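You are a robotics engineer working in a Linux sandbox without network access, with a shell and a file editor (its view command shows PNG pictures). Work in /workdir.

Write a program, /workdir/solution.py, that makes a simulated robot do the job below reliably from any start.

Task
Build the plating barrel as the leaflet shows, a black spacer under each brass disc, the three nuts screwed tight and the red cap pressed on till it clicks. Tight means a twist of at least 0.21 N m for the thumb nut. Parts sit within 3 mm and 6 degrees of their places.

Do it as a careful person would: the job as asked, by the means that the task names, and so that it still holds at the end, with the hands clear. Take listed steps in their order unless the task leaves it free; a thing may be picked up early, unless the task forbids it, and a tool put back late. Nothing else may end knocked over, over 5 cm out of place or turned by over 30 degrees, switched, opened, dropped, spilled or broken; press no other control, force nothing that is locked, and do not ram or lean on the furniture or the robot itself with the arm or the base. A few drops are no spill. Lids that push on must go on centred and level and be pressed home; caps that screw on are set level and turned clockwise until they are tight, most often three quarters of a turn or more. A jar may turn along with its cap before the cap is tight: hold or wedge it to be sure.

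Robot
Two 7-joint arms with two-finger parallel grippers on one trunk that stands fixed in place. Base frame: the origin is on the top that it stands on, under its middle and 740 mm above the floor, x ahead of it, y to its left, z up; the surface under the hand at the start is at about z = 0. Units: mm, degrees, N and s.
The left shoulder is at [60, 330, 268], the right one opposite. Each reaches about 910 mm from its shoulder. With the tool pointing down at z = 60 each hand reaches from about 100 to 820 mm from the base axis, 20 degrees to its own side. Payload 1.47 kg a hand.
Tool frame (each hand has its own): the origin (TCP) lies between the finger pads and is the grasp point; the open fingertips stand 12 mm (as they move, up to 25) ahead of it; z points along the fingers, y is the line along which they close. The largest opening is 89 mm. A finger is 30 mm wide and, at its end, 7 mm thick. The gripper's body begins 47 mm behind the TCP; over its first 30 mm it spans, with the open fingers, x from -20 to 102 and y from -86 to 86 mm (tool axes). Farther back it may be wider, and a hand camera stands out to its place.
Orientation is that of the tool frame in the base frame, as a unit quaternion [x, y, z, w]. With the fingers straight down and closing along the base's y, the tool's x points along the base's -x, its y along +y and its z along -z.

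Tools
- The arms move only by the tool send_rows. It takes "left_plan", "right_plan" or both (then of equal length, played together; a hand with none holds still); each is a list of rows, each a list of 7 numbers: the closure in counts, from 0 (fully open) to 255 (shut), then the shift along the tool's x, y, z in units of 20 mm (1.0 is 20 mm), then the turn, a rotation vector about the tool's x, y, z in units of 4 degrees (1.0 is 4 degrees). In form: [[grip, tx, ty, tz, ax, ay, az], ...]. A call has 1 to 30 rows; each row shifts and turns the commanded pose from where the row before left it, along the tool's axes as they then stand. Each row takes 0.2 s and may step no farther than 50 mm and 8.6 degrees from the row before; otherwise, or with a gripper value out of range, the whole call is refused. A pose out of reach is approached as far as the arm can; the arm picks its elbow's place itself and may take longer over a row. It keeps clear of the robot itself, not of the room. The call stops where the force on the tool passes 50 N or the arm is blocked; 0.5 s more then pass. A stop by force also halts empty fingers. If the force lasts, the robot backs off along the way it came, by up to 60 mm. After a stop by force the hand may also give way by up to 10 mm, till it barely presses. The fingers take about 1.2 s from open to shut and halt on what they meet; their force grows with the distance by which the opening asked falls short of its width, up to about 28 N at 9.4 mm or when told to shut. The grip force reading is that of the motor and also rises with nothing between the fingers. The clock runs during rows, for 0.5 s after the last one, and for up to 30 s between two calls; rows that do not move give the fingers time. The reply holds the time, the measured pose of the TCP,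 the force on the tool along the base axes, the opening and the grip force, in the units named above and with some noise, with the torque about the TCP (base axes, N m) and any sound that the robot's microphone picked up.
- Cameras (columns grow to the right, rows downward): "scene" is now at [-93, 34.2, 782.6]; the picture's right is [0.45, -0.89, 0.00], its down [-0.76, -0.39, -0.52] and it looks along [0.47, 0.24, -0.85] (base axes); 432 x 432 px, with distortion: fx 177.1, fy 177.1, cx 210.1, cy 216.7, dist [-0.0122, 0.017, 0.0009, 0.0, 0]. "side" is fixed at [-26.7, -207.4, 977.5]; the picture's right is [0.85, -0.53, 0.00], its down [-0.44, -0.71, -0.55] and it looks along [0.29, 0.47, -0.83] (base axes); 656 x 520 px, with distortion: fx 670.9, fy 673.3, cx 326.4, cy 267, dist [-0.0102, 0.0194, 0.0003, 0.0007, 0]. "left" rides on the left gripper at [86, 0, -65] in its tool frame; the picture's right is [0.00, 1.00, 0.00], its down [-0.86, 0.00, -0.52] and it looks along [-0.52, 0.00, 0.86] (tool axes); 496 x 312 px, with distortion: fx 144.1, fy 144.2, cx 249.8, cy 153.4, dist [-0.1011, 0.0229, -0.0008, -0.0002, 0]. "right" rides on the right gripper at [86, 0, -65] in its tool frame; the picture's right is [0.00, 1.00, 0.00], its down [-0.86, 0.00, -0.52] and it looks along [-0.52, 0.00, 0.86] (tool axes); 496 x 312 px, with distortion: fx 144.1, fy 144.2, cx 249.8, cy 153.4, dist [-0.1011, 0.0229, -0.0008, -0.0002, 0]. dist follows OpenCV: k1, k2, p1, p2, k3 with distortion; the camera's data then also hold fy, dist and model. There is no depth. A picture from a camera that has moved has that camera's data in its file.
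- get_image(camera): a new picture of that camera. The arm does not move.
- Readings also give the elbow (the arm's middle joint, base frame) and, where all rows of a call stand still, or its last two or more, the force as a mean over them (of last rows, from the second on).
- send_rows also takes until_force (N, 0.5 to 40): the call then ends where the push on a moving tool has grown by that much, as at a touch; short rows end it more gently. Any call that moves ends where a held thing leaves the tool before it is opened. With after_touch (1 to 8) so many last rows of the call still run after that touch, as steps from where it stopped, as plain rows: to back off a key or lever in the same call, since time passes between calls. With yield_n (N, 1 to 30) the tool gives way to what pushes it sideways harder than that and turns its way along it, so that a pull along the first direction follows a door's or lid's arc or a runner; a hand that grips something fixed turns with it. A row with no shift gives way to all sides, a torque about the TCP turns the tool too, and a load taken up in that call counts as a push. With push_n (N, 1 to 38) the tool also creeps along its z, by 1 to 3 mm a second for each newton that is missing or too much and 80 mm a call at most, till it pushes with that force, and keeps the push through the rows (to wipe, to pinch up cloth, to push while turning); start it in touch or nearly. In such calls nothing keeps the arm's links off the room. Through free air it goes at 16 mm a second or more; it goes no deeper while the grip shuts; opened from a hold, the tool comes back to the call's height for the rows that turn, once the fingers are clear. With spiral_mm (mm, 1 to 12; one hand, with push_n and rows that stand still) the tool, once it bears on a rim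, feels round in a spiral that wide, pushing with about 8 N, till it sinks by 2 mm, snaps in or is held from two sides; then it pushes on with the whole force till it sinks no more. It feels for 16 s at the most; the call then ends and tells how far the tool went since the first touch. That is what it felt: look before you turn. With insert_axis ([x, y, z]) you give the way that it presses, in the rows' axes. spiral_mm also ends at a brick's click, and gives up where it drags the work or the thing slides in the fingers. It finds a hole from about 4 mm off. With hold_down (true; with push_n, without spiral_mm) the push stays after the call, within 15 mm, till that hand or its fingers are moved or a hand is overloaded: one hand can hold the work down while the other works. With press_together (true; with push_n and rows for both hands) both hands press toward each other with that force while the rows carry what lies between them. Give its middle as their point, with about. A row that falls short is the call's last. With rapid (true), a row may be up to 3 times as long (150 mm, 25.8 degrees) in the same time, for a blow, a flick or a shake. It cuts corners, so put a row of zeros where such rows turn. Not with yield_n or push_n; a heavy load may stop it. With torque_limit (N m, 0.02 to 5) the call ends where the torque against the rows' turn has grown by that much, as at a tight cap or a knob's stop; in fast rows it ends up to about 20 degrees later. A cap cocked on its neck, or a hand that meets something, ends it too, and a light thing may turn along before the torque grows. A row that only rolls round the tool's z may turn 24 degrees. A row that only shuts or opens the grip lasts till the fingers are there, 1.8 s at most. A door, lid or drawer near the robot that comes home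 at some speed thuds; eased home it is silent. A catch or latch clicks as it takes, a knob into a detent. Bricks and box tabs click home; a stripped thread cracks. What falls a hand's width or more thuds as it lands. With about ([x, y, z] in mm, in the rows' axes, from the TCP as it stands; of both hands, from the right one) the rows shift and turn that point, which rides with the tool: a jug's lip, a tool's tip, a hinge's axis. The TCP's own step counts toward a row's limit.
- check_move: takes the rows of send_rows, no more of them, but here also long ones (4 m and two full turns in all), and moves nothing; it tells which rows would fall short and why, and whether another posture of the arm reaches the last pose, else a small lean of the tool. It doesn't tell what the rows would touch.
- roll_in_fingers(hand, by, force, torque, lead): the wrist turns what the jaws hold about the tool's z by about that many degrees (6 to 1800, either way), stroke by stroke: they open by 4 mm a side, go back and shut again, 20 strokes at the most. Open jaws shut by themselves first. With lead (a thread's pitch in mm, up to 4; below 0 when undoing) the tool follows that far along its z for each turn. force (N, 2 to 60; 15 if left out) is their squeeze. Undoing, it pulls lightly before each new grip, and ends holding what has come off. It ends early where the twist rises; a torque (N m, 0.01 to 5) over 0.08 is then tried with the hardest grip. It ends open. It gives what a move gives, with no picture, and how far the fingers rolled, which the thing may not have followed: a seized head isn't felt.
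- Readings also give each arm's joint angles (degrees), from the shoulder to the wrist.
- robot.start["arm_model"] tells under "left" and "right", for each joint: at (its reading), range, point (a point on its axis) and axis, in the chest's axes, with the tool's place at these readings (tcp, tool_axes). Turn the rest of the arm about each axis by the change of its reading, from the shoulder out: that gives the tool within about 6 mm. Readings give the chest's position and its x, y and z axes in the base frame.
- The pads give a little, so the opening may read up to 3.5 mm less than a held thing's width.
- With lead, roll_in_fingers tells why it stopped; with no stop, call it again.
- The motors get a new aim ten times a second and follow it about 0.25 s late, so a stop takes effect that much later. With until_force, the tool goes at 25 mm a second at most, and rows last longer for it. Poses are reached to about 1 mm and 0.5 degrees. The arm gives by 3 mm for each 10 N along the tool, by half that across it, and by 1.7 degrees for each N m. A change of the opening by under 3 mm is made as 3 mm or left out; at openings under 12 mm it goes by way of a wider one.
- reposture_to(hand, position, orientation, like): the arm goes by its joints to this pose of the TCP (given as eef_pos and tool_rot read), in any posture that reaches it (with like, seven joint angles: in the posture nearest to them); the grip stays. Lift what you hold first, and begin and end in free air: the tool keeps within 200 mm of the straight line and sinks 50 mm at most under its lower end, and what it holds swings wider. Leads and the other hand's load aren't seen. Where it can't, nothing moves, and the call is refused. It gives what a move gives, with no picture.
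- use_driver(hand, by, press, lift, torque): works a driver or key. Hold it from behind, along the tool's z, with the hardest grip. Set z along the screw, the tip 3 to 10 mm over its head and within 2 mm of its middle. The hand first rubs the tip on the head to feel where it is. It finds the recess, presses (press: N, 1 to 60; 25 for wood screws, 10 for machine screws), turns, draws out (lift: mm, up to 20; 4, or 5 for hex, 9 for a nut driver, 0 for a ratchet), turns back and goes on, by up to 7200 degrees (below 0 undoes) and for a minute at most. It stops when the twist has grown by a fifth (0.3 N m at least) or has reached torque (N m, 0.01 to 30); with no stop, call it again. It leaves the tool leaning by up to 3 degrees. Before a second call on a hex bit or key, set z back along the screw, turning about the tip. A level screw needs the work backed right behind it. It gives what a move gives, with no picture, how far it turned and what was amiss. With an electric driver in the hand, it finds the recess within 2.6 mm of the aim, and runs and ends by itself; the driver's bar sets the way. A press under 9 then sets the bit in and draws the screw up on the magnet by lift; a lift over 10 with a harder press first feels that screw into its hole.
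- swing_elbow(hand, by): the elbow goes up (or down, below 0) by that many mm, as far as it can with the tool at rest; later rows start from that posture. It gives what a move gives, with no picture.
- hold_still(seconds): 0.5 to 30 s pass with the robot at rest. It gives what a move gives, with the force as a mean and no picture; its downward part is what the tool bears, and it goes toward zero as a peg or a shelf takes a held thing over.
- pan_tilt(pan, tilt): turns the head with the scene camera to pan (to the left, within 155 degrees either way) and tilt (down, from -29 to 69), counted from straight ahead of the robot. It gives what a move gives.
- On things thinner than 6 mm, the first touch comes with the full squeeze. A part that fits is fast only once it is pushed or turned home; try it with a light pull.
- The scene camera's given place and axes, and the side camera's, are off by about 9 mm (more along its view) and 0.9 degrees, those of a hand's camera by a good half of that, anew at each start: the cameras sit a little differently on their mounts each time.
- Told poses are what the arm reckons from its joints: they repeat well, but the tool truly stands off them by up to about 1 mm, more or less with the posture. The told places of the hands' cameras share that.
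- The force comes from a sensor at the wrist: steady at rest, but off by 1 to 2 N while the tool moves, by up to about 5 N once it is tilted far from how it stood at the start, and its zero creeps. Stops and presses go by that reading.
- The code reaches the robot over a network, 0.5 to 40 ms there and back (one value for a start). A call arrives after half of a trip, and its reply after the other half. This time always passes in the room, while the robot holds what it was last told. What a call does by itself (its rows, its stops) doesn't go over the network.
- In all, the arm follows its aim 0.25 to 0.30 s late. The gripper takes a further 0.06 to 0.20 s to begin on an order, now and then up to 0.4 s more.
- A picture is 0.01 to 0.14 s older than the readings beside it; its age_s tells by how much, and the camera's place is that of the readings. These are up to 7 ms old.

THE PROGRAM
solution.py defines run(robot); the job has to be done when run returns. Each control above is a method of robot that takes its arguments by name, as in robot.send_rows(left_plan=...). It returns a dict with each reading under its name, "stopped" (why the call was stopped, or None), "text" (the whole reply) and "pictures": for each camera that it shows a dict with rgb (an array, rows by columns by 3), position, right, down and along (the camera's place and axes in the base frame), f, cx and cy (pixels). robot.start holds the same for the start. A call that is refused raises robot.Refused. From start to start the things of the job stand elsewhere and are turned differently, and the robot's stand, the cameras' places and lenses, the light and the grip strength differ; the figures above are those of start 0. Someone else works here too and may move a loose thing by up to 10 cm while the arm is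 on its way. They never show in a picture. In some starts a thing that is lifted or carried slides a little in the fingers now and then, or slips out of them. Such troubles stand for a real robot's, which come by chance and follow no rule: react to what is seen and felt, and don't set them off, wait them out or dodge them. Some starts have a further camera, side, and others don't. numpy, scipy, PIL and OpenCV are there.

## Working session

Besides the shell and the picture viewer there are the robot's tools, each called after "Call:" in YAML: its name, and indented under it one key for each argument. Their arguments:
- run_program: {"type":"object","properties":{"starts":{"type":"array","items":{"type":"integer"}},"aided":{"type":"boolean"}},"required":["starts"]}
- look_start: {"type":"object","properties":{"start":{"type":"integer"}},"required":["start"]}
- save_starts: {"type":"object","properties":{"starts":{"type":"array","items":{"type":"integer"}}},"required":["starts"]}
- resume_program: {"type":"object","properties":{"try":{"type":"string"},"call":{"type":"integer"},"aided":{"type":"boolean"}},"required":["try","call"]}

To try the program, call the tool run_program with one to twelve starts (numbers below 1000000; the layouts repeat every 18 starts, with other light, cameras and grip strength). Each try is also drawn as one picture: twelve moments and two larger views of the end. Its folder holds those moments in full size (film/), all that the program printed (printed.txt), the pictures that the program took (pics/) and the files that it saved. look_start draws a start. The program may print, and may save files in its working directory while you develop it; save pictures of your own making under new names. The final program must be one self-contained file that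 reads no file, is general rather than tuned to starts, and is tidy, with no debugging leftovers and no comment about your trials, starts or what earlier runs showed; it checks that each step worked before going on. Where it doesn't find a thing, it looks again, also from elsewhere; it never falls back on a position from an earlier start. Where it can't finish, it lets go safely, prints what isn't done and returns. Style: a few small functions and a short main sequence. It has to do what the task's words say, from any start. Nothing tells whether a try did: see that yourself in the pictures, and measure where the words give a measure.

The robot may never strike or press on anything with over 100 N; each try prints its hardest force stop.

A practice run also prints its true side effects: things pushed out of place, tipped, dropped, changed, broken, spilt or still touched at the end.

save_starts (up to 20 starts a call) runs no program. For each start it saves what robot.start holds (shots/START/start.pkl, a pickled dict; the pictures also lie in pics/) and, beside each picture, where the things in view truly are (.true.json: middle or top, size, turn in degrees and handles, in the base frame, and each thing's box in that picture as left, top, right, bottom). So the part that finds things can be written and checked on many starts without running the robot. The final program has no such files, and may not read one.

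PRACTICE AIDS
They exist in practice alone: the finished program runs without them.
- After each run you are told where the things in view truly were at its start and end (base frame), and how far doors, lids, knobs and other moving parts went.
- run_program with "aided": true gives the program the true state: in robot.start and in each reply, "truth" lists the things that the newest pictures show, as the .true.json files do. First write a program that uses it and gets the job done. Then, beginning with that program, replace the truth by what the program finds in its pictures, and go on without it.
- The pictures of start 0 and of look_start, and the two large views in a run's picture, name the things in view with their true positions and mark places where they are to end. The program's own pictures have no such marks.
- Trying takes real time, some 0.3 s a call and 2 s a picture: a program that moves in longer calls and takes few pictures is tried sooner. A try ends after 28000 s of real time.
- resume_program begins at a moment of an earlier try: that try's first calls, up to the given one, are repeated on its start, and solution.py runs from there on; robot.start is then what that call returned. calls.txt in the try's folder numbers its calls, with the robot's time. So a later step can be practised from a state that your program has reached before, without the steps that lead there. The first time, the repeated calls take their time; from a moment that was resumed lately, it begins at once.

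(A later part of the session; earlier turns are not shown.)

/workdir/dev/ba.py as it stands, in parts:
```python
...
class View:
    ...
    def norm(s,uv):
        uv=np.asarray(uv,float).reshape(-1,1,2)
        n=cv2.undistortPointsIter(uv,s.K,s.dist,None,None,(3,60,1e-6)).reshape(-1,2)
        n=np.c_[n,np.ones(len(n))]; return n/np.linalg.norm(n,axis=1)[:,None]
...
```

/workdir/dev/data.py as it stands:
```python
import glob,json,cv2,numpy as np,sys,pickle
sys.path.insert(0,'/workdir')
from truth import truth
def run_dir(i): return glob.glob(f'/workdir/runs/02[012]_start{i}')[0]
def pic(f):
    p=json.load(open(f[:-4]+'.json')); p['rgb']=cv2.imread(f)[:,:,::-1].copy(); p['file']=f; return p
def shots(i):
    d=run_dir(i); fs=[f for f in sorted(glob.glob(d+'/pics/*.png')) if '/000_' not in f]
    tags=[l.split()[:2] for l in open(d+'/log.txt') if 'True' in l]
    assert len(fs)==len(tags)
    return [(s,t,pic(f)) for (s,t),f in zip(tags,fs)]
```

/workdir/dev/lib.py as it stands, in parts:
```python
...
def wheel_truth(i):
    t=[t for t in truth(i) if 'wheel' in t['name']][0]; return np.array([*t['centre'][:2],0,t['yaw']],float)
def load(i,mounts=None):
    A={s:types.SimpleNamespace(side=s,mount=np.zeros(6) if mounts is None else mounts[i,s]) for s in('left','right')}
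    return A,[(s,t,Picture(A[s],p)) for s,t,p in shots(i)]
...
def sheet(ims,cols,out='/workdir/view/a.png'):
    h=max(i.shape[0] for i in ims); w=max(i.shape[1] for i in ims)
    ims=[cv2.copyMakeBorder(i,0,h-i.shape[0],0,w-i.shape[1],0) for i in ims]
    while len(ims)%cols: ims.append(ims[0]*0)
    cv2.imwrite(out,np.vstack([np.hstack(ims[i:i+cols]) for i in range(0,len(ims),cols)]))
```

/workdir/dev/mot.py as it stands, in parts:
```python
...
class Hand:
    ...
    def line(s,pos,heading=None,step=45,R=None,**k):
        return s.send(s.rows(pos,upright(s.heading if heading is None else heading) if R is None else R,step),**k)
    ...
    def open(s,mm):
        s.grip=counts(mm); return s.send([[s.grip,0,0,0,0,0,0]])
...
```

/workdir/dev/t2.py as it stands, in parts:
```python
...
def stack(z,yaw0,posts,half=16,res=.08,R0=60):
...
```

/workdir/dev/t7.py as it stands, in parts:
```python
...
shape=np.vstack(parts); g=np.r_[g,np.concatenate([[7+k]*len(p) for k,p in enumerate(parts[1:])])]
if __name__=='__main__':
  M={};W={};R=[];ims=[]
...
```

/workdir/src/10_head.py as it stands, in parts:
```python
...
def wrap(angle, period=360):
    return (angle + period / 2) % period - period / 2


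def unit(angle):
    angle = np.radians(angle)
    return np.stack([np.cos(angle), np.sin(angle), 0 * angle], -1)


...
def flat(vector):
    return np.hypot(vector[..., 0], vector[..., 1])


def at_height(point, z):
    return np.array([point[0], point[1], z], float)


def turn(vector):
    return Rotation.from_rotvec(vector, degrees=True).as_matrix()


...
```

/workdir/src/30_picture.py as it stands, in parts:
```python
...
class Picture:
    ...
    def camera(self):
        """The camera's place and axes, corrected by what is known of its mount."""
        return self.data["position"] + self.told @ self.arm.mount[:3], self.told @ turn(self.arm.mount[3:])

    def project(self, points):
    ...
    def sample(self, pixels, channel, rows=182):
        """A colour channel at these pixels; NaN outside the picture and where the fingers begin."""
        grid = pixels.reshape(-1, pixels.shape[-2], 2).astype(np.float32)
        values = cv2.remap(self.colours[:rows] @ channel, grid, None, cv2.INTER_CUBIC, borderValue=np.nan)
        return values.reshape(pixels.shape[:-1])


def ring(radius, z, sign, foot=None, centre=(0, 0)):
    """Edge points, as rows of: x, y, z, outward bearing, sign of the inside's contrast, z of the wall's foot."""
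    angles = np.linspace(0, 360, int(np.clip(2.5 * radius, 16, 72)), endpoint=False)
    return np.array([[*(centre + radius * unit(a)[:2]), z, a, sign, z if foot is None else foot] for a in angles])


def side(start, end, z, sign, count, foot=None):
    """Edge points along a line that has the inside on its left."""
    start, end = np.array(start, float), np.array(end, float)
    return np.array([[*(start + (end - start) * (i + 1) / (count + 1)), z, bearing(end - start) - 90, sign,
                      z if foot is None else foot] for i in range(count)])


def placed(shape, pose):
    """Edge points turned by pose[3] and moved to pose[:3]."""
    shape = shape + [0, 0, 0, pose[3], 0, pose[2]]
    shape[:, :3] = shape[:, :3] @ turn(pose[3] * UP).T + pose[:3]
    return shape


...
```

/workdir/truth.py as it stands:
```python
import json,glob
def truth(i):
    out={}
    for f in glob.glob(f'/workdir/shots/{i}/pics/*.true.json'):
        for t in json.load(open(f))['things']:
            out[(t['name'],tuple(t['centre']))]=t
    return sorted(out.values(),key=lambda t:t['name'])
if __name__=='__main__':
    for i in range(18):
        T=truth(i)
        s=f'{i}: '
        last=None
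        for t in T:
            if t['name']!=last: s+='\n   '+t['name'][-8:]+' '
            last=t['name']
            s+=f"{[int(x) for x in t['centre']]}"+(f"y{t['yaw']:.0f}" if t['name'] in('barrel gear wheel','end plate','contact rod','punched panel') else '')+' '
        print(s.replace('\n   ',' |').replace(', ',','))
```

View /workdir/start0/pics/000_side.png

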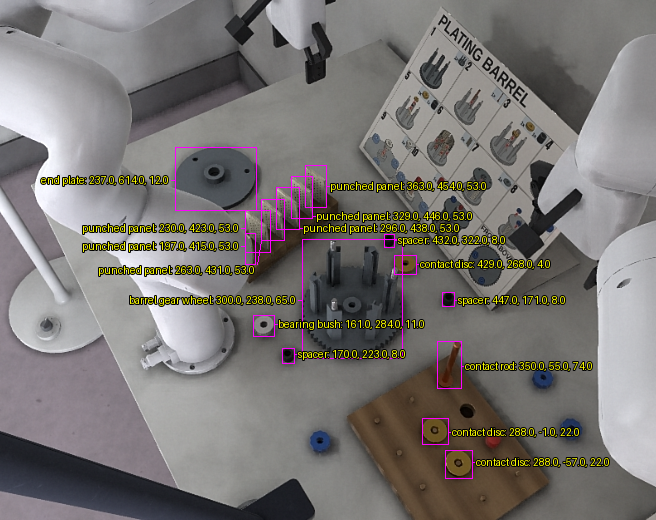

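```bash
cd /workdir; cat dev/mk.py; python3 truth.py; python3 -c "
from truth import truth
import json
for t in truth(3)[:40]: print({k:v for k,v in t.items() if k!='box'})" | cut -c1-220 | awk '!s[$2 $3]++'
```

```text
import sys,cv2,numpy as np
# usage: mk.py out scale cols [crop x0,y0,x1,y1 or -] files...
out=sys.argv[1]; sc=float(sys.argv[2]); cols=int(sys.argv[3]); crop=sys.argv[4]; files=sys.argv[5:]
ims=[]
for f in files:
    im=cv2.imread(f)
    if crop!='-':
        x0,y0,x1,y1=map(int,crop.split(',')); im=im[y0:y1,x0:x1]
    im=cv2.resize(im,None,fx=sc,fy=sc,interpolation=cv2.INTER_CUBIC if sc>1 else cv2.INTER_AREA)
    cv2.putText(im,f.split('/')[-1][:-4],(4,14),0,0.5,(0,255,255),1)
    ims.append(im)
h=max(i.shape[0] for i in ims); w=max(i.shape[1] for i in ims)
ims=[cv2.copyMakeBorder(i,0,h-i.shape[0],0,w-i.shape[1],0) for i in ims]
while len(ims)%cols: ims.append(np.zeros_like(ims[0]))
cv2.imwrite(out,np.vstack([np.hstack(ims[i:i+cols]) for i in range(0,len(ims),cols)]))
0:  |ar wheel [300,238,65]y-91  |ing bush [161,284,11]  |act disc [429,268,4] [288,-1,22] [288,-57,22]  |tact rod [350,55,74]y-90  |nd plate [237,614,12]y161  |ed panel [197,415,53]y-77 [230,423,53]y-77 [263,431,53]y-77 [296,438,53]y-77 [329,446,53]y-77 [363,454,53]y-77  |spacer [432,322,8] [447,171,8] [170,223,8] 
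1:  |ar wheel [316,316,65]y-81  |ing bush [448,141,11]  |act disc [181,243,4] [299,107,22] [302,51,22]  |tact rod [358,166,74]y-87  |nd plate [168,697,12]y-6  |ed panel [112,481,53]y-69 [144,493,53]y-69 [176,506,53]y-69 [207,518,53]y-69 [239,530,53]y-69 [271,542,53]y-69  |spacer [131,199,8] [183,294,8] [196,337,8] 
2:  |ar wheel [308,171,65]y-89  |ing bush [425,112,11]  |act disc [163,238,4] [146,60,4] [317,-156,22]  |tact rod [387,-49,74]y-94  |nd plate [328,487,12]y26  |ed panel [230,310,53]y-90 [264,310,53]y-90 [298,310,53]y-90 [332,310,53]y-90 [366,310,53]y-90 [400,310,53]y-90  |spacer [410,58,8] [192,36,8] [175,159,8] 
3:  |ar wheel [278,36,65]y-88  |ing bush [498,-182,11]  |act disc [465,-294,4] [147,-177,4] [409,31,4]  |tact rod [380,-170,74]y-101  |nd plate [317,432,12]y-47  |ed panel [190,251,53]y-107 [222,241,53]y-107 [255,231,53]y-107 [287,221,53]y-107 [320,211,53]y-107 [352,201,53]y-107  |spacer [396,-33,8] [163,44,8] [236,-256,26] 
4:  |ar wheel [290,40,65]y-90  |ing bush [94,-33,11]  |act disc [421,-45,4] [459,-311,4] [308,-248,22]  |tact rod [374,-138,74]y-92  |nd plate [273,399,12]y63  |ed panel [172,209,53]y-84 [206,212,53]y-84 [240,216,53]y-84 [274,220,53]y-84 [308,223,53]y-84 [341,227,53]y-84  |spacer [131,39,8] [184,-26,8] [246,-246,26] 
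5:  |ar wheel [259,144,65]y44  |ing bush [417,104,11]  |act disc [406,229,4] [144,-7,4] [309,-157,22]  |tact rod [366,-42,74]y-88  |nd plate [331,494,12]y36  |ed panel [196,330,53]y-90 [230,330,53]y-90 [264,330,53]y-90 [298,330,53]y-90 [332,330,53]y-90 [366,330,53]y-90  |spacer [437,-52,8] [244,-104,26] [247,-160,26] 
6:  |ar wheel [245,95,65]y-93  |ing bush [391,-84,11]  |act disc [423,-180,4] [256,-145,22] [383,15,4]  |tact rod [318,-89,74]y-91  |nd plate [360,472,12]y-62  |ed panel [181,251,53]y-86 [215,253,53]y-86 [249,256,53]y-86 [282,258,53]y-86 [316,261,53]y-86 [350,264,53]y-86  |spacer [104,-81,8] [101,145,8] [97,-224,8] 
7:  |ar wheel [194,47,65]y119  |ing bush [150,-221,11]  |act disc [414,-18,4] [476,-247,4] [461,-310,4]  |tact rod [363,-121,74]y-93  |nd plate [364,376,12]y57  |ed panel [244,208,53]y-87 [278,209,53]y-87 [312,211,53]y-87 [345,213,53]y-87 [379,215,53]y-87 [413,217,53]y-87  |spacer [425,-156,8] [152,-127,8] [426,-94,8] 
8:  |ar wheel [280,144,65]y6  |ing bush [310,-84,17]  |act disc [142,157,4] [250,-99,22] [263,-153,22]  |tact rod [297,-29,74]y-76  |nd plate [508,462,12]y-44  |ed panel [231,290,53]y-86 [265,293,53]y-86 [299,295,53]y-86 [333,298,53]y-86 [367,300,53]y-86 [401,303,53]y-86  |spacer [423,-45,8] [439,-143,8] [428,47,8] 
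9:  |ar wheel [241,252,65]y95  |ing bush [335,127,11]  |act disc [151,94,4] [432,128,4] [380,219,4]  |tact rod [352,52,74]y-90  |nd plate [310,610,12]y-114  |ed panel [180,413,53]y-84 [213,416,53]y-84 [247,420,53]y-84 [281,423,53]y-84 [315,427,53]y-84 [349,430,53]y-84  |spacer [443,82,8] [137,36,8] [229,-61,26] 
10:  |ar wheel [308,235,65]y-92  |ing bush [439,153,11]  |act disc [159,245,4] [174,119,4] [437,59,4]  |tact rod [367,74,74]y-90  |nd plate [416,629,12]y-86  |ed panel [176,397,53]y-73 [208,407,53]y-73 [241,417,53]y-73 [273,427,53]y-73 [306,437,53]y-73 [338,447,53]y-73  |spacer [472,-37,8] [142,172,8] [324,-187,8] 
11:  |ar wheel [223,48,65]y1  |ing bush [429,81,11]  |act disc [475,-230,4] [350,-52,4] [305,-238,22]  |tact rod [367,-126,74]y-90  |nd plate [322,412,12]y-78  |ed panel [266,217,53]y-92 [300,215,53]y-92 [334,214,53]y-92 [368,212,53]y-92 [402,211,53]y-92 [436,210,53]y-92  |spacer [432,-63,8] [352,-389,8] [149,-248,8] 
12:  |ar wheel [33,153,65]y94  |ing bush [543,-149,11]  |act disc [369,147,4] [120,8,4] [391,82,4]  |tact rod [317,-26,74]y-90  |nd plate [311,514,12]y-11  |ed panel [208,257,53]y-55 [236,277,53]y-55 [264,296,53]y-55 [292,315,53]y-55 [320,334,53]y-55 [348,354,53]y-55  |spacer [270,112,8] [276,67,8] [242,186,8] 
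13:  |ar wheel [211,-166,65]y89  |ing bush [427,-113,11]  |act disc [145,-489,4] [433,-330,4] [363,-243,4]  |tact rod [360,-334,74]y-92  |nd plate [465,174,12]y-179  |ed panel [136,39,53]y-110 [168,27,53]y-110 [200,16,53]y-110 [232,4,53]y-110 [264,-8,53]y-110 [296,-19,53]y-110  |spacer [407,-62,8] [361,-119,8] [396,-176,8] 
14:  |ar wheel [293,-160,65]y-91  |ing bush [437,-123,11]  |act disc [147,-118,4] [285,-411,22] [292,-467,22]  |tact rod [340,-348,74]y-83  |nd plate [249,203,12]y112  |ed panel [121,-22,53]y-88 [155,-21,53]y-88 [189,-19,53]y-88 [223,-18,53]y-88 [257,-17,53]y-88 [291,-16,53]y-88  |spacer [429,-78,8] [140,-249,8] [238,-271,8] 
15:  |ar wheel [264,252,65]y-106  |ing bush [525,31,11]  |act disc [305,42,22] [145,9,4] [457,-63,4]  |tact rod [367,42,74]y-90  |nd plate [232,612,12]y126  |ed panel [217,425,53]y-93 [251,424,53]y-93 [285,422,53]y-93 [319,420,53]y-93 [352,418,53]y-93 [386,417,53]y-93  |spacer [134,188,8] [426,269,8] [387,135,8] 
16:  |ar wheel [290,40,65]y-90  |ing bush [123,-43,11]  |act disc [438,45,4] [301,-184,22] [302,-240,22]  |tact rod [363,-128,74]y-90  |nd plate [381,394,12]y70  |ed panel [143,225,53]y-93 [177,224,53]y-93 [211,222,53]y-93 [245,221,53]y-93 [279,219,53]y-93 [313,218,53]y-93  |spacer [346,145,8] [164,90,8] [155,-235,8] 
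17:  |ar wheel [227,263,65]y-2  |ing bush [285,125,11]  |act disc [262,46,22] [94,214,4] [252,-65,22]  |tact rod [324,41,74]y-95  |nd plate [195,626,12]y15  |ed panel [210,429,53]y-91 [244,429,53]y-91 [278,429,53]y-91 [312,428,53]y-91 [346,428,53]y-91 [380,428,53]y-91  |spacer [336,246,8] [181,132,8] [86,152,8] 
{'name': 'barrel gear wheel', 'centre': [278.0, 36.0, 65.0], 'size': [162.0, 161.0, 131.0], 'yaw': -88.0, 'tilt': 0, 'foot_top_z': [0.0, 131.0]}
{'name': 'bearing bush', 'centre': [498.0, -182.0, 11.0], 'size': [32.0, 32.0, 22.0], 'yaw': 174.0, 'tilt': 0, 'foot_top_z': [0.0, 22.0]}
{'name': 'contact disc', 'centre': [465.0, -294.0, 4.0], 'size': [36.0, 36.0, 8.0], 'yaw': -76.0, 'tilt': 0, 'foot_top_z': [0.0, 8.0]}
{'name': 'contact rod', 'centre': [380.0, -170.0, 74.0], 'size': [24.0, 24.0, 131.0], 'yaw': -101.0, 'tilt': 0, 'foot_top_z': [9.0, 140.0]}
{'name': 'end plate', 'centre': [317.0, 432.0, 12.0], 'size': [152.0, 152.0, 24.0], 'yaw': -47.0, 'tilt': 0, 'foot_top_z': [0.0, 24.0]}
{'name': 'punched panel', 'centre': [190.0, 251.0, 53.0], 'size': [48.0, 5.0, 90.0], 'yaw': -107.0, 'tilt': 0, 'foot_top_z': [8.0, 98.0]}
{'name': 'spacer', 'centre': [396.0, -33.0, 8.0], 'size': [18.0, 18.0, 16.0], 'yaw': 174.0, 'tilt': 0, 'foot_top_z': [0.0, 16.0]}
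```

```bash
cd /workdir/dev; sed -i 's/c=\[(58.5,33.8).*/c=[(58.5,33.8),(45.4,26.2),(45.4,19.0),(48.4,19.0),(48.4,25.7),(56,25.7),(56,19.2),(58.5,19.2)]/' t7.py; python3 t7.py | cut -c1-150
```

```text
0 l 5 [-0.26  0.52 -1.05] [ 4.63 -2.07 -0.5   0.37 -0.61  0.71] rms [0.09 0.04 0.13] 0.4
0 r 5 [-0.08 -0.11 -0.  ] [ 0.47 -1.13 -6.22 -0.44  0.22 -0.7 ] rms [0.09 0.09 0.14] 0.5
1 l 5 [-0.42 -0.36 -0.78] [ 3.99 -0.82  1.34  0.14  0.16  0.44] rms [0.19 0.11 0.06] 0.4
1 r 5 [ 0.16 -0.25 -0.24] [ 2.72  2.79 -3.3   0.36  0.05 -0.23] rms [0.16 0.15 0.08] 0.4
2 l 5 [ 0.38 -0.02  0.13] [ 2.68 -4.11 -3.2   0.07  0.35 -0.15] rms [0.18 0.23 0.12] 0.4
2 r 5 [ 0.72 -0.05 -0.03] [ 0.51  0.52 -2.74  0.11  0.27 -0.55] rms [0.11 0.1  0.09] 0.4
3 l 5 [0.85 0.97 0.14] [-0.66  5.08 -3.52  0.29  0.2  -0.2 ] rms [0.11 0.11 0.14] 0.4
3 r 5 [ 0.61  0.95 -0.1 ] [-6.5   0.83 -1.98  0.3  -0.57  0.4 ] rms [0.11 0.2  0.12] 0.5
4 l 5 [-0.13 -0.75 -0.05] [ 0.5  -6.39 -3.85 -0.68  0.69 -0.5 ] rms [0.11 0.15 0.07] 0.4
4 r 5 [-0.08 -0.18  0.19] [ 1.28  6.8  -3.02  0.35  0.53 -0.45] rms [0.11 0.16 0.08] 0.5
5 l 5 [ 0.21 -0.39  0.45] [ 3.28  2.42 -0.12  0.3   0.27 -0.55] rms [0.1  0.1  0.03] 0.4
5 r 5 [-1.19 -0.2   0.44] [-0.36  1.64 -5.54 -0.28  0.53 -0.17] rms [0.09 0.06 0.17] 0.4
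6 l 5 [-0.59  0.32  0.5 ] [ 0.04 -0.65 -5.76  0.12  0.09 -0.17] rms [0.17 0.19 0.04] 0.4
6 r 5 [-0.31 -0.    0.6 ] [-0.94  0.63 -0.4   0.16 -0.1  -0.41] rms [0.1  0.12 0.07] 0.5
7 l 5 [-0.25  0.12  0.11] [-1.05 -3.64 -0.2   0.38  0.28  0.11] rms [0.07 0.12 0.07] 0.4
7 r 5 [-0.43 -0.02  0.21] [ 0.08  0.66 -7.17 -0.38 -0.42 -0.31] rms [0.2  0.15 0.2 ] 0.4
8 l 5 [ 0.12 -0.16 -0.41] [-2.73  2.56 -1.54 -0.03 -0.12  0.03] rms [0.09 0.05 0.07] 0.4
8 r 5 [-0.22 -0.7   0.45] [-2.82  3.87  0.7  -0.18 -0.64  0.21] rms [0.13 0.14 0.17] 0.4
9 l 5 [ 0.54 -0.31 -0.62] [-3.88 -0.8  -2.86 -0.3   0.62 -0.23] rms [0.15 0.06 0.15] 0.4
9 r 3 [ 0.41 -1.1   0.51] [ 1.57  1.91 -5.19  0.24  0.47 -0.84] rms [0.04 0.11 0.03] 0.3
10 l 5 [-0.51 -0.5  -0.44] [ 4.45 -3.41  9.54  0.07 -0.03  0.18] rms [0.07 0.07 0.03] 0.5
10 r 5 [-0.62 -0.13 -0.34] [ 2.66  1.91  3.85  0.19  0.08 -0.01] rms [0.08 0.13 0.09] 0.4
11 l 5 [ 0.35  0.07 -0.75] [-0.09  0.87  9.    0.25 -0.17  0.35] rms [0.11 0.09 0.09] 0.4
11 r 5 [ 0.16 -0.04  0.08] [ 6.24  0.11 -9.54 -0.49  0.45  0.14] rms [0.17 0.16 0.1 ] 0.5
12 l 5 [ 0.3  -0.    0.42] [3.26 1.43 9.75 0.04 0.06 0.02] rms [0.13 0.1  0.12] 0.4
12 r 5 [ 0.54 -0.29  0.09] [1.66 1.27 3.02 0.05 0.42 0.34] rms [0.05 0.14 0.13] 0.4
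13 l 4 [ 0.54 -0.72 -0.24] [-0.39 -1.    2.13 -0.2   0.27  0.06] rms [0.03 0.07 0.06] 0.3
13 r 5 [ 0.16 -0.53 -0.13] [ 1.26  2.9   3.65  0.3  -0.21 -0.21] rms [0.23 0.17 0.08] 0.4
14 l 5 [ 0.41 -0.84 -0.06] [-0.62 -2.93  1.81  0.42 -0.26 -0.27] rms [0.04 0.12 0.08] 0.4
14 r 5 [ 0.13 -0.21 -0.05] [-4.19  2.77 -6.3   0.09 -0.14 -0.12] rms [0.14 0.14 0.09] 0.4
15 l 5 [-0.45  0.27 -0.1 ] [-0.82  0.86 -9.89 -0.07 -0.13 -0.04] rms [0.97 0.79 0.12] 0.5
15 r 4 [ 0.42 -0.13  0.33] [-1.34 -2.2  -2.74  0.23 -0.03  0.86] rms [0.17 0.11 0.18] 0.3
16 l 5 [ 0.09 -0.2   0.02] [ 2.72 -0.87 -4.32 -0.16 -0.34 -0.16] rms [0.02 0.08 0.06] 0.4
16 r 5 [-0.52 -0.38  0.11] [ 0.55 -0.48  1.92  0.22  0.32  0.19] rms [0.15 0.15 0.17] 0.4
17 l 5 [-0.29  0.45 -0.28] [ 0.35  2.17 -1.51  0.24 -0.33 -0.2 ] rms [0.13 0.26 0.12] 0.4
17 r 2 [-0.72  0.05 -0.21] [-5.24  0.4  -4.92 -0.02  0.89  0.12] rms [0.04 0.03 0.05] 0.2
0 w 0.54 median px 0.0 mad 0.37
1 w 0.75 median px -0.13 mad 0.38
2 w 0.87 median px 0.25 mad 0.37
3 w 0.86 median px 0.13 mad 0.37
4 w 0.83 median px 0.38 mad 0.25
5 w 0.75 median px -0.13 mad 0.37
6 w 0.68 median px 0.13 mad 0.37
7 w 0.97 median px 0.12 mad 0.25
8 w 0.99 median px 0.38 mad 0.25
9 w 0.99 median px 0.38 mad 0.25
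10 w 0.52 median px -0.37 mad 0.5
[ 0.37  0.39 -1.38  0.06  0.09 -0.06] [2.76 2.61 4.69 0.27 0.37 0.36]
```

```bash
cd /workdir/dev; cat > t8.py <<'E'
from lib import *
M,W=pickle.load(open('/workdir/dev/m1.pkl','rb'))
xs=np.arange(640,-120,-2.);ys=np.arange(820,-640,-2.)
G=np.stack(np.meshgrid(xs,ys,indexing='ij'),-1)
def ortho(p,z):
    P=np.dstack([G,np.full(G.shape[:2],z)])
    px=p.project(P); eye=p.camera()[0]
    v=np.dstack([p.sample(px,np.eye(3,dtype=np.float32)[k]) for k in range(3)])
    v[flat(P-eye)>1.3*eye[2]]=np.nan
    return v
ims=[]
import warnings; warnings.simplefilter('ignore')
for i in map(int,sys.argv[1:]):
    A,S=load(i,M)
    V=np.array([ortho(p,8.) for s,t,p in S if t=='survey'])
    m=np.nanmedian(V,0); n=(~np.isnan(V[...,0])).sum(0)
    ims.append(np.clip(np.nan_to_num(np.exp(m))*130,0,255).astype(np.uint8)[:,:,::-1])
ims.append(np.dstack([n*30]*3).astype(np.uint8))
sheet(ims,2)
E
python3 t8.py 0 7 12 13 15
```

```text
(no output)
```

View /workdir/view/a.png

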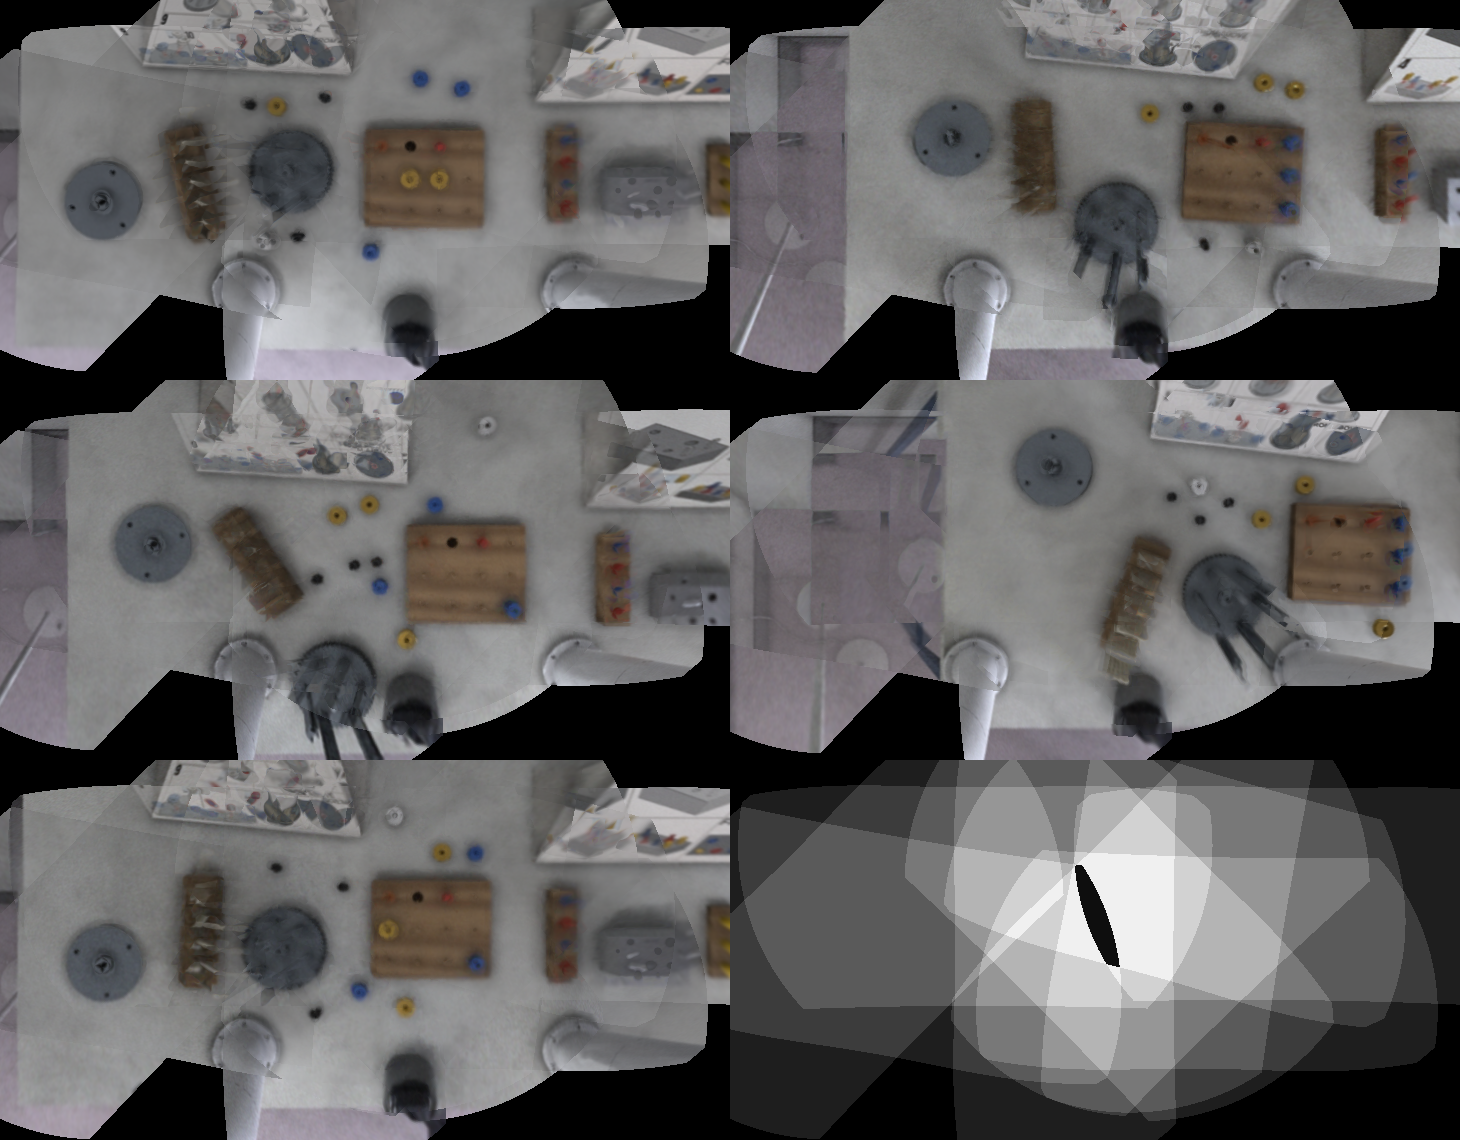

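```bash
cd /workdir; cat > src/35_shapes.py <<'E'
def box(length, width, z, sign, foot=None):
    corners = np.array([[1, 1], [-1, 1], [-1, -1], [1, -1], [1, 1]]) * [length / 2, width / 2]
    return np.vstack([side(a, b, z, sign, int(max(1, flat(b - a) / 7)), foot) for a, b in zip(corners, corners[1:])])


def copies(shape, angles):
    return np.vstack([placed(shape, np.array([0, 0, 0, angle])) for angle in angles])


def post_tops():
    corners = [(45.4, 26.2), (45.4, 19), (48.4, 19), (48.4, 25.7), (56, 25.7), (56, 19.2), (58.5, 19.2), (58.5, 33.8)]
    half = np.vstack([side(a, b, 107.5, sign, count) for a, b, sign, count
                      in zip(corners, corners[1:], (0, 0, 1, 1, 1, 0, 0), (3, 1, 2, 3, 2, 1, 5))])
    return copies(np.vstack([half, half * [1, -1, 1, -1, 1, 1]]), range(30, 360, 60))


POSTS = post_tops()
WHEEL = np.vstack([POSTS, ring(15, 26, 1), ring(5.5, 26, -1), ring(80.5, 16, -1)])
STUDS = copies(ring(4, 131, 1, centre=(61.5, 0)), (0, 120, 240))
PLATE = np.vstack([ring(76, 10, -1, 0), copies(ring(5, 10, -1, centre=(61.5, 0)), (0, 120, 240))])
E
cat > src/40_bench.py <<'E'
GRID = np.stack(np.meshgrid(np.arange(-100, 660, 2), np.arange(-760, 900, 2), indexing="ij"), -1).astype(np.float32)


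def edge_field(pictures, z, channel):
    """The edges at height z seen from above, averaged over the pictures: what lies at other heights blurs away."""
    points = np.dstack([GRID, np.full(GRID.shape[:2], z)])[::4, ::4]
    total, weights = 0, 0.2
    for picture in pictures:
        eye = picture.camera()[0]
        pixels = cv2.resize(picture.project(points), None, fx=4, fy=4)
        view = picture.sample(pixels, channel)
        slope = np.dstack(np.gradient(cv2.GaussianBlur(view, (3, 3), 0)))
        weight = np.clip(1.6 - flat(GRID - eye[:2]) / eye[2], 0, 1) * np.isfinite(flat(slope))
        total = total + np.nan_to_num(slope * (weight / np.hypot(flat(slope), 0.03))[..., None])
        weights = weights + weight
    return total / weights[..., None]


def match(field, shape, yaws=(0,)):
    """For each place on the bench, how well the shape fits there, and its best turn."""
    scores = []
    for yaw in yaws:
        turned = placed(shape, np.array([0, 0, 0, yaw]))
        cells = np.rint(turned[:, :2] / 2).astype(int)
        half = abs(cells).max()
        kernel = np.zeros((2 * half + 1, 2 * half + 1, 2))
        np.add.at(kernel, tuple((cells + half).T), -unit(turned[:, 3])[:, :2] * turned[:, 4:5] / len(shape))
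        scores.append(sum(cv2.filter2D(field[..., i], -1, kernel[..., i], borderType=cv2.BORDER_CONSTANT) for i in (0, 1)))
    return np.max(scores, 0), np.array(yaws)[np.argmax(scores, 0)]


def peaks(scores, yaws, count, apart):
    """The best poses (x, y, 0, yaw), each with its score."""
    found = []
    for _ in range(count):
        cell = np.unravel_index(scores.argmax(), scores.shape)
        found.append((np.array([*GRID[cell], 0, yaws[cell]], float), scores[cell]))
        scores = np.where(flat(GRID - GRID[cell]) < apart, -1, scores)
    return found
E
python3 - <<'E'
import re
s=open('/workdir/src/40_bench.py').read()
s=s.replace("""    points = np.dstack([GRID, np.full(GRID.shape[:2], z)])[::4, ::4]
""","""    points = np.dstack([GRID, np.full(GRID.shape[:2], z, np.float32)])
""").replace("""        pixels = cv2.resize(picture.project(points), None, fx=4, fy=4)
        view = picture.sample(pixels, channel)
""","""        view = picture.sample(picture.project(points), channel)
""")
open('/workdir/src/40_bench.py','w').write(s)
E
cd dev; cat > t9.py <<'E'
from lib import *
M,W=pickle.load(open('/workdir/dev/m1.pkl','rb'))
for i in range(18):
    A,S=load(i); w=wheel_truth(i); P=[p for s,t,p in S if t=='survey']
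    pl=np.array([t for t in truth(i) if 'plate' in t['name']][0]['centre'])
    t=time.time()
    F=edge_field(P,10,LIGHT)
    out=[]
    for r,true in((81,w),(76,pl)):
        pk=peaks(*match(F,ring(r,0,-1)),4,100)
        out.append(' '.join(f"{s:.2f}{'W' if flat(p-w)<30 else 'P' if flat(p[:3]-pl)<30 else '-'}{flat(p[:2]-true[:2]):.0f}" for p,s in pk))
    print(i,*out,round(time.time()-t,1),sep=' | ')
E
python3 t9.py
```

```text
0 | 0.79P381 0.46W6 0.45-224 0.40-323 | 0.69P2 0.44-336 0.42-682 0.40-595 | 0.7
1 | 0.67P406 0.44-279 0.41W7 0.39-664 | 0.55P4 0.42-388 0.41-704 0.41-721 | 0.7
2 | 0.70P318 0.46W6 0.40-263 0.38-292 | 0.67P2 0.42-311 0.38-1019 0.37-601 | 0.6
3 | 0.67P398 0.51W14 0.37-698 0.36-280 | 0.59P4 0.43W401 0.41-792 0.39-274 | 0.6
4 | 0.62P358 0.50W8 0.41-227 0.36-562 | 0.57P3 0.41W361 0.39-1033 0.38-671 | 0.5
5 | 0.69P359 0.45W11 0.42-694 0.39-563 | 0.59P4 0.39-317 0.39-1040 0.38W370 | 0.5
6 | 0.72P392 0.49W3 0.41-225 0.40-301 | 0.71P2 0.43-329 0.39W402 0.38-612 | 0.5
7 | 0.70P369 0.46W4 0.36-311 0.36-330 | 0.52P2 0.39-762 0.39-621 0.38W367 | 0.5
8 | 0.62P385 0.45W16 0.43-212 0.38-686 | 0.47P10 0.40-699 0.40-1029 0.39-907 | 0.5
9 | 0.73P362 0.46W15 0.43-694 0.37-256 | 0.68P6 0.45-1053 0.39W351 0.37-705 | 0.5
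10 | 0.69P410 0.42-688 0.42W9 0.37-413 | 0.49P5 0.40-1085 0.38-775 0.38-471 | 0.5
11 | 0.77P380 0.43W7 0.39-568 0.37-324 | 0.56P4 0.41-528 0.40-280 0.38-792 | 0.5
12 | 0.67P463 0.45W7 0.38-181 0.38-727 | 0.50P5 0.42-621 0.41-184 0.39W449 | 0.5
13 | 0.75P425 0.61W4 0.39-320 0.35-525 | 0.45P3 0.43W438 0.35-435 0.33-654 | 0.5
14 | 0.62P362 0.45W8 0.39-230 0.31-292 | 0.47P3 0.37W363 0.36-708 0.35-561 | 0.5
15 | 0.67P353 0.44W14 0.43-706 0.41-220 | 0.64P4 0.40-669 0.39-324 0.39-239 | 0.5
16 | 0.68P361 0.53W2 0.38-304 0.38-696 | 0.58P4 0.41W371 0.40-1044 0.39-263 | 0.5
17 | 0.73P362 0.42-355 0.41-717 0.38W18 | 0.65P7 0.43-257 0.43-735 0.41-1070 | 0.5
```

```bash
cd /workdir/dev; sed -i 's/^def edge_field(pictures, z, channel):/def edge_field(pictures, z, channel, soft=0.03):/; s/np.hypot(flat(slope), 0.03)/np.hypot(flat(slope), soft)/' ../src/40_bench.py; cat > t9.py <<'E'
from lib import *
M,W=pickle.load(open('/workdir/dev/m1.pkl','rb'))
def area(P,z,ch):
    pts=np.dstack([GRID, np.full(GRID.shape[:2], z, np.float32)]); tot=0;ws=0.2
    for p in P:
        eye=p.camera()[0]; v=p.sample(p.project(pts),ch); w=np.clip(1.6 - flat(GRID - eye[:2]) / eye[2], 0, 1)*np.isfinite(v)
        tot=tot+np.nan_to_num(v)*w; ws=ws+w
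    return tot/ws
for i in range(18):
    A,S=load(i); w=wheel_truth(i); P=[p for s,t,p in S if t=='survey']
    pl=np.array([t for t in truth(i) if 'plate' in t['name']][0]['centre'])
    t=time.time()
    out=[]
    for ch,soft in ((LIGHT+WARM,.1),(WARM,.03),(LIGHT+2*WARM,.15)):
        F=edge_field(P,12,ch,soft)
        pk=peaks(*match(F,np.vstack([ring(r,0,-1) for r in (78,82)])),4,100)
        out.append(' '.join(f"{s:.2f}"+(f"W{flat(p-w):.0f}" if flat(p-w)<30 else f"P{flat(p[:3]-pl):.0f}" if flat(p[:3]-pl)<30 else '-') for p,s in pk))
    print(i,*out,round(time.time()-t,1),sep=' | ')
E
python3 t9.py
```

```text
0 | 0.50P2 0.35W4 0.23- 0.19- | 0.38W3 0.33P4 0.22- 0.21- | 0.43P2 0.34W4 0.19- 0.17- | 1.3
1 | 0.42P1 0.29W9 0.23- 0.19- | 0.35P5 0.34W4 0.17- 0.17- | 0.37P1 0.28W9 0.19- 0.18- | 1.3
2 | 0.43P2 0.32W8 0.20- 0.19- | 0.36W4 0.33P4 0.20- 0.18- | 0.37P2 0.30W7 0.16- 0.15- | 1.3
3 | 0.38P5 0.34W6 0.21- 0.18- | 0.37W4 0.34P1 0.16- 0.16- | 0.34P3 0.33W6 0.18- 0.14- | 1.4
4 | 0.38P4 0.33W0 0.21- 0.19- | 0.41W2 0.37P1 0.20- 0.19- | 0.35P1 0.33W2 0.17- 0.15- | 1.3
5 | 0.42P2 0.31W5 0.21- 0.21- | 0.42W1 0.35P4 0.25- 0.21- | 0.37P2 0.30W4 0.17- 0.16- | 1.4
6 | 0.42P2 0.33W3 0.21- 0.19- | 0.44W1 0.31P8 0.21- 0.19- | 0.36P2 0.33W1 0.18- 0.15- | 1.6
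7 | 0.45P3 0.34W4 0.18- 0.18- | 0.36W4 0.35P3 0.23- 0.16- | 0.41P3 0.34W1 0.18- 0.14- | 1.4
8 | 0.35P4 0.33W8 0.21- 0.18- | 0.39W2 0.36P6 0.20- 0.19- | 0.32P4 0.31W6 0.17- 0.13- | 1.5
9 | 0.46P6 0.31W13 0.22- 0.20- | 0.42W2 0.33P2 0.21- 0.21- | 0.40P6 0.29W6 0.17- 0.16- | 1.3
10 | 0.44P1 0.30W4 0.21- 0.20- | 0.40P7 0.36W2 0.25- 0.24- | 0.39P3 0.30W2 0.16- 0.16- | 1.3
11 | 0.48P3 0.30W5 0.22- 0.18- | 0.42P0 0.34W1 0.21- 0.19- | 0.43P3 0.28W5 0.18- 0.15- | 1.4
12 | 0.44P8 0.30W9 0.24- 0.16- | 0.40P4 0.27W8 0.25- 0.24- | 0.39P5 0.26W9 0.20- 0.13- | 1.4
13 | 0.45P1 0.40W6 0.19- 0.18- | 0.46W1 0.40P2 0.22- 0.17- | 0.41P1 0.37W5 0.15- 0.15- | 1.5
14 | 0.37P4 0.33W4 0.17- 0.15- | 0.36P6 0.34W1 0.18- 0.17- | 0.33P3 0.31W4 0.15- 0.13- | 1.6
15 | 0.37P13 0.33W13 0.22- 0.21- | 0.35W2 0.26P10 0.20- 0.19- | 0.32P13 0.31W11 0.17- 0.17- | 1.6
16 | 0.38P4 0.37W3 0.20- 0.20- | 0.41W3 0.31P5 0.23- 0.23- | 0.37W0 0.34P4 0.19- 0.17- | 1.2
17 | 0.44P6 0.27W8 0.20- 0.19- | 0.43W1 0.34P4 0.21- 0.19- | 0.38P5 0.27W5 0.18- 0.17- | 1.2
```

```bash
cd /workdir/dev; cat > t10.py <<'E'
from lib import *
import warnings; warnings.simplefilter('ignore')
M,W=pickle.load(open('/workdir/dev/m1.pkl','rb'))
def patch(P,c,yaw,z,ur,vr,res=0.5,lim=1.0):
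    u=np.arange(*ur,res);v=np.arange(*vr,res)
    U,V=np.meshgrid(u,v[::-1])
    pts=at_height(c,z)+U[...,None]*unit(yaw)+V[...,None]*unit(yaw+90)
    out=[]
    for p in P:
        px=p.project(pts); eye=p.camera()[0]
        a=np.dstack([p.sample(px,np.eye(3,dtype=np.float32)[k]) for k in range(3)]); a[flat(pts-eye)>lim*(eye[2]-z)]=np.nan; out.append(a)
    return np.nanmedian(out,0)
def show(m,gain=130): return np.clip(np.nan_to_num(np.exp(m))*gain,0,255).astype(np.uint8)[:,:,::-1].copy()
def ticks(im,ur,vr,res=.5):
    for u in range(-300,301,20):
        x=int((u-ur[0])/res); cv2.line(im,(x,0),(x,12 if u%100 else 24),(0,255,255) if u else (0,0,255),1)
        y=int((vr[1]-u)/res); cv2.line(im,(0,y),(12 if u%100 else 24,y),(0,255,255) if u else (0,0,255),1)
    return im
if __name__=='__main__':
  T=[];R=[];R2=[]
  for i in range(18):
    A,S=load(i,M); P=[p for s,t,p in S]; tr=truth(i)
    rod=[t for t in tr if 'rod' in t['name']][0]; pn=[t for t in tr if 'panel' in t['name']]
    T.append(patch(P,rod['centre'],rod['yaw'],18,(-70,240),(-190,70)))
    c=np.mean([t['centre'] for t in pn],0)
    R.append(patch(P,c,pn[0]['yaw']+90,30,(-155,155),(-65,65)))
    R2.append(patch(P,c,pn[0]['yaw']+90,98,(-155,155),(-65,65)))
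  sheet([ticks(show(np.nanmedian(T,0),160),(-70,240),(-190,70)),np.vstack([ticks(show(np.nanmedian(X,0),160),(-155,155),(-65,65)) for X in (R,R2)])],2)
E
python3 t10.py
```

```text
(no output)
```

View /workdir/view/a.png

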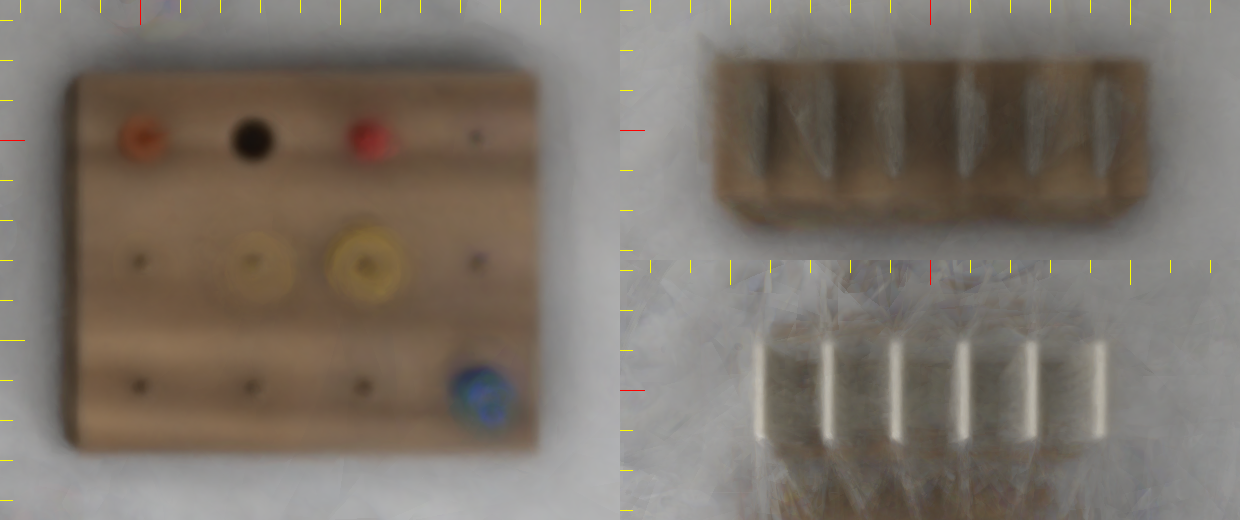

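```bash
cd /workdir/dev; cat >> ../src/35_shapes.py <<'E'
PANEL = box(48, 5, 98, 1)
PANELS = np.vstack([placed(PANEL, np.array([0, y, 0, 0])) for y in range(-85, 86, 34)])
RACK, TRAY = box(70, 216, 30, 1), box(230, 190, 18, 1)
E
cat > t11.py <<'E'
from lib import *
from t10 import patch,show,ticks
M,W=pickle.load(open('/workdir/dev/m1.pkl','rb'))
LEAF=np.vstack([side((0,210),(0,-210),0,1,40),side((0,-210),(14,-210),0,1,4),side((14,210),(0,210),0,1,4)])
out={};ims=[]
for i in range(18):
    A,S=load(i,M); P=[p for s,t,p in S if t in('survey',)]; tr=truth(i)
    rod=[t for t in tr if 'rod' in t['name']][0]; pn=[t for t in tr if 'panel' in t['name']]
    c=np.r_[np.mean([t['centre'] for t in pn],0),pn[0]['yaw']]
    tc=np.r_[rod['centre']+84*unit(rod['yaw'])-62*unit(rod['yaw']+90),rod['yaw']]
    t=time.time(); f=lambda pk,c:' '.join(f"{s:.2f}"+(f"({flat(p-c):.0f},{wrap(p[3]-c[3],180):.0f})" if flat(p-c)<40 else '-') for p,s in pk)
    Y=range(0,180,3)
    a=peaks(*match(edge_field(P,20,WARM),TRAY,Y),2,100)
    s1=match(edge_field(P,30,WARM),RACK,Y);s2=match(edge_field(P,98,LIGHT),PANELS,Y)
    l=peaks(*match(edge_field(P,3,LIGHT,.1),LEAF,np.arange(-20,21,1)),3,330); out[i]=l
    print(i,f(a,tc),'|',f(peaks(*s1,2,100),c),'|',f(peaks(*s2,2,20),c),'|',*[f"{s:.2f}{p[[0,1,3]]}" for p,s in l],round(time.time()-t,1))
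pickle.dump(out,open('leaf.pkl','wb'))
E
python3 t11.py
```

```text
0 0.81(1,0) 0.31- | 0.59(2,-1) 0.41- | 0.68(2,-1) 0.58(36,-1) | 0.57[ 438. -468.    0.] 0.51[504. 334.  -2.] 0.30[390.  24.   2.] 14.0
1 0.77(3,0) 0.35- | 0.67(2,0) 0.39- | 0.81(3,0) 0.69(34,0) | 0.59[ 438. -366.    0.] 0.51[480. 482. -13.] 0.32[404. 156.   2.] 12.5
2 0.80(1,1) 0.29- | 0.50(3,0) 0.41- | 0.82(1,0) 0.70(35,0) | 0.58[470. 140.   1.] 0.56[ 438. -562.    0.] 0.27[-62. 246.   0.] 10.9
3 0.73(5,-1) 0.30- | 0.50(2,-1) 0.38- | 0.72(4,-1) 0.62(34,-1) | 0.57[526.  74.  -1.] 0.41[ 436. -666.    0.] 0.28[ 400. -266.  -13.] 13.6
4 0.83(2,2) 0.29- | 0.44(2,0) 0.42- | 0.75(2,0) 0.63(35,0) | 0.65[486. -60.   6.] 0.43[ 438. -666.    0.] 0.25[-60. 230.   0.] 13.9
5 0.81(4,1) 0.28- | 0.52(1,0) 0.44- | 0.75(1,0) 0.65(33,0) | 0.51[ 438. -564.    0.] 0.49[508. 202.  -4.] 0.32[-62. 224.   0.] 11.3
6 0.84(3,1) 0.29- | 0.47(3,-1) 0.44- | 0.78(2,2) 0.66(36,2) | 0.53[446.  92.   5.] 0.48[ 388. -616.    0.] 0.31[ 352. -282.   -6.] 10.3
7 0.76(2,0) 0.29- | 0.44(1,0) 0.43- | 0.78(2,0) 0.67(34,0) | 0.59[506.  18.  -6.] 0.44[ 438. -668.    0.] 0.32[-62. 236.   0.] 12.2
8 0.80(1,-2) 0.26- | 0.50(0,-1) 0.43- | 0.58(0,-1) 0.52(36,-4) | 0.51[ 438. -564.    0.] 0.50[480.  88.  -1.] 0.24[ 398. -236.   16.] 13.3
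9 0.74(2,0) 0.29- | 0.55(2,0) 0.44- | 0.75(2,0) 0.63(32,0) | 0.52[486. 274.  -3.] 0.51[ 440. -470.    0.] 0.29[-60. 236.   0.] 10.6
10 0.80(2,0) 0.29- | 0.58(1,-2) 0.43- | 0.74(1,1) 0.61(33,1) | 0.58[506. 266.  -6.] 0.57[ 436. -466.    0.] 0.30[-64. 234.   0.] 10.3
11 0.81(2,0) 0.29- | 0.45(2,-1) 0.39- | 0.68(1,2) 0.60(33,2) | 0.55[486.  44.  -1.] 0.39[ 440. -666.    0.] 0.28[ 406. -278.   -5.] 10.5
12 0.79(4,0) 0.29- | 0.51(2,-2) 0.45- | 0.75(0,1) 0.64(34,1) | 0.57[446. 216.  -3.] 0.53[ 386. -564.    0.] 0.26[ 360. -150.    2.] 11.3
13 0.58(6,-1) 0.29- | 0.57(2,-1) 0.39- | 0.73(0,2) 0.62(33,2) | 0.63[ 502. -228.   -7.] 0.30[ 392. -556.   -4.] 0.29[570. 588.   0.] 11.2
14 0.73(5,-1) 0.32- | 0.62(1,1) 0.36- | 0.79(1,-2) 0.68(34,-2) | 0.64[ 492. -190.   -4.] 0.29[570. 488.  -1.] 0.27[-62. 102.   0.] 12.0
15 0.80(2,0) 0.32- | 0.56(3,0) 0.44- | 0.57(2,3) 0.55(32,3) | 0.59[508. 314.  -5.] 0.54[ 436. -468.    0.] 0.28[410. -32.   2.] 11.4
16 0.83(2,0) 0.30- | 0.46(2,3) 0.39- | 0.68(2,3) 0.62(34,3) | 0.60[494.   8.  -1.] 0.39[ 438. -668.    0.] 0.26[-62. 234.   0.] 11.2
17 0.75(3,-1) 0.33- | 0.57(2,1) 0.40- | 0.77(1,1) 0.66(33,1) | 0.64[ 388. -464.    0.] 0.61[454. 136.   5.] 0.23[  72. -560.   -8.] 10.7
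```

```bash
cd /workdir/dev; cat > t12.py <<'E'
from lib import *
from t10 import show,ticks
import warnings; warnings.simplefilter('ignore')
M,W=pickle.load(open('/workdir/dev/m1.pkl','rb')); L=pickle.load(open('leaf.pkl','rb'))
def plane(P,pose,lean):
    u=np.arange(-260,260,1.);v=np.arange(-30,360,1.)
    U,V=np.meshgrid(u,v[::-1])
    up=np.sin(np.radians(lean))*unit(pose[3])+np.cos(np.radians(lean))*UP
    pts=at_height(pose,3)+U[...,None]*unit(pose[3]-90)+V[...,None]*up
    out=[]
    for p in P:
        eye,ax=p.camera(); px=p.project(pts)
        a=np.dstack([p.sample(px,np.eye(3,dtype=np.float32)[k]) for k in range(3)])
        d=(pts-eye); a[(d@ax[:,2]<.45*np.linalg.norm(d,axis=-1))|(np.linalg.norm(d,axis=-1)>520)]=np.nan; out.append(a)
    return np.array(out)
ims=[]
for i,k in((0,1),(6,0),(12,0),(15,0),(17,0),(1,0)):
    A,S=load(i,M); P=[p for s,t,p in S]; pose=L[i][k][0]
    sc={l:np.nanmean(np.nanstd(plane(P,pose,l)[:,200:350,80:440,1],0)) for l in range(15,45,2)}
    l=min(sc,key=sc.get); print(i,pose,l,round(sc[l],3))
    ims.append(ticks(show(np.nanmedian(plane(P,pose,l),0),110),(-260,260),(-30,360),1))
sheet(ims,3)
E
python3 t12.py
```

```text
0 [504. 334.   0.  -2.] 29 0.107
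6 [446.  92.   0.   5.] 29 0.108
12 [446. 216.   0.  -3.] 29 0.084
15 [508. 314.   0.  -5.] 29 0.087
17 [ 388. -464.    0.    0.] 31 0.103
1 [ 438. -366.    0.    0.] 29 0.026
```

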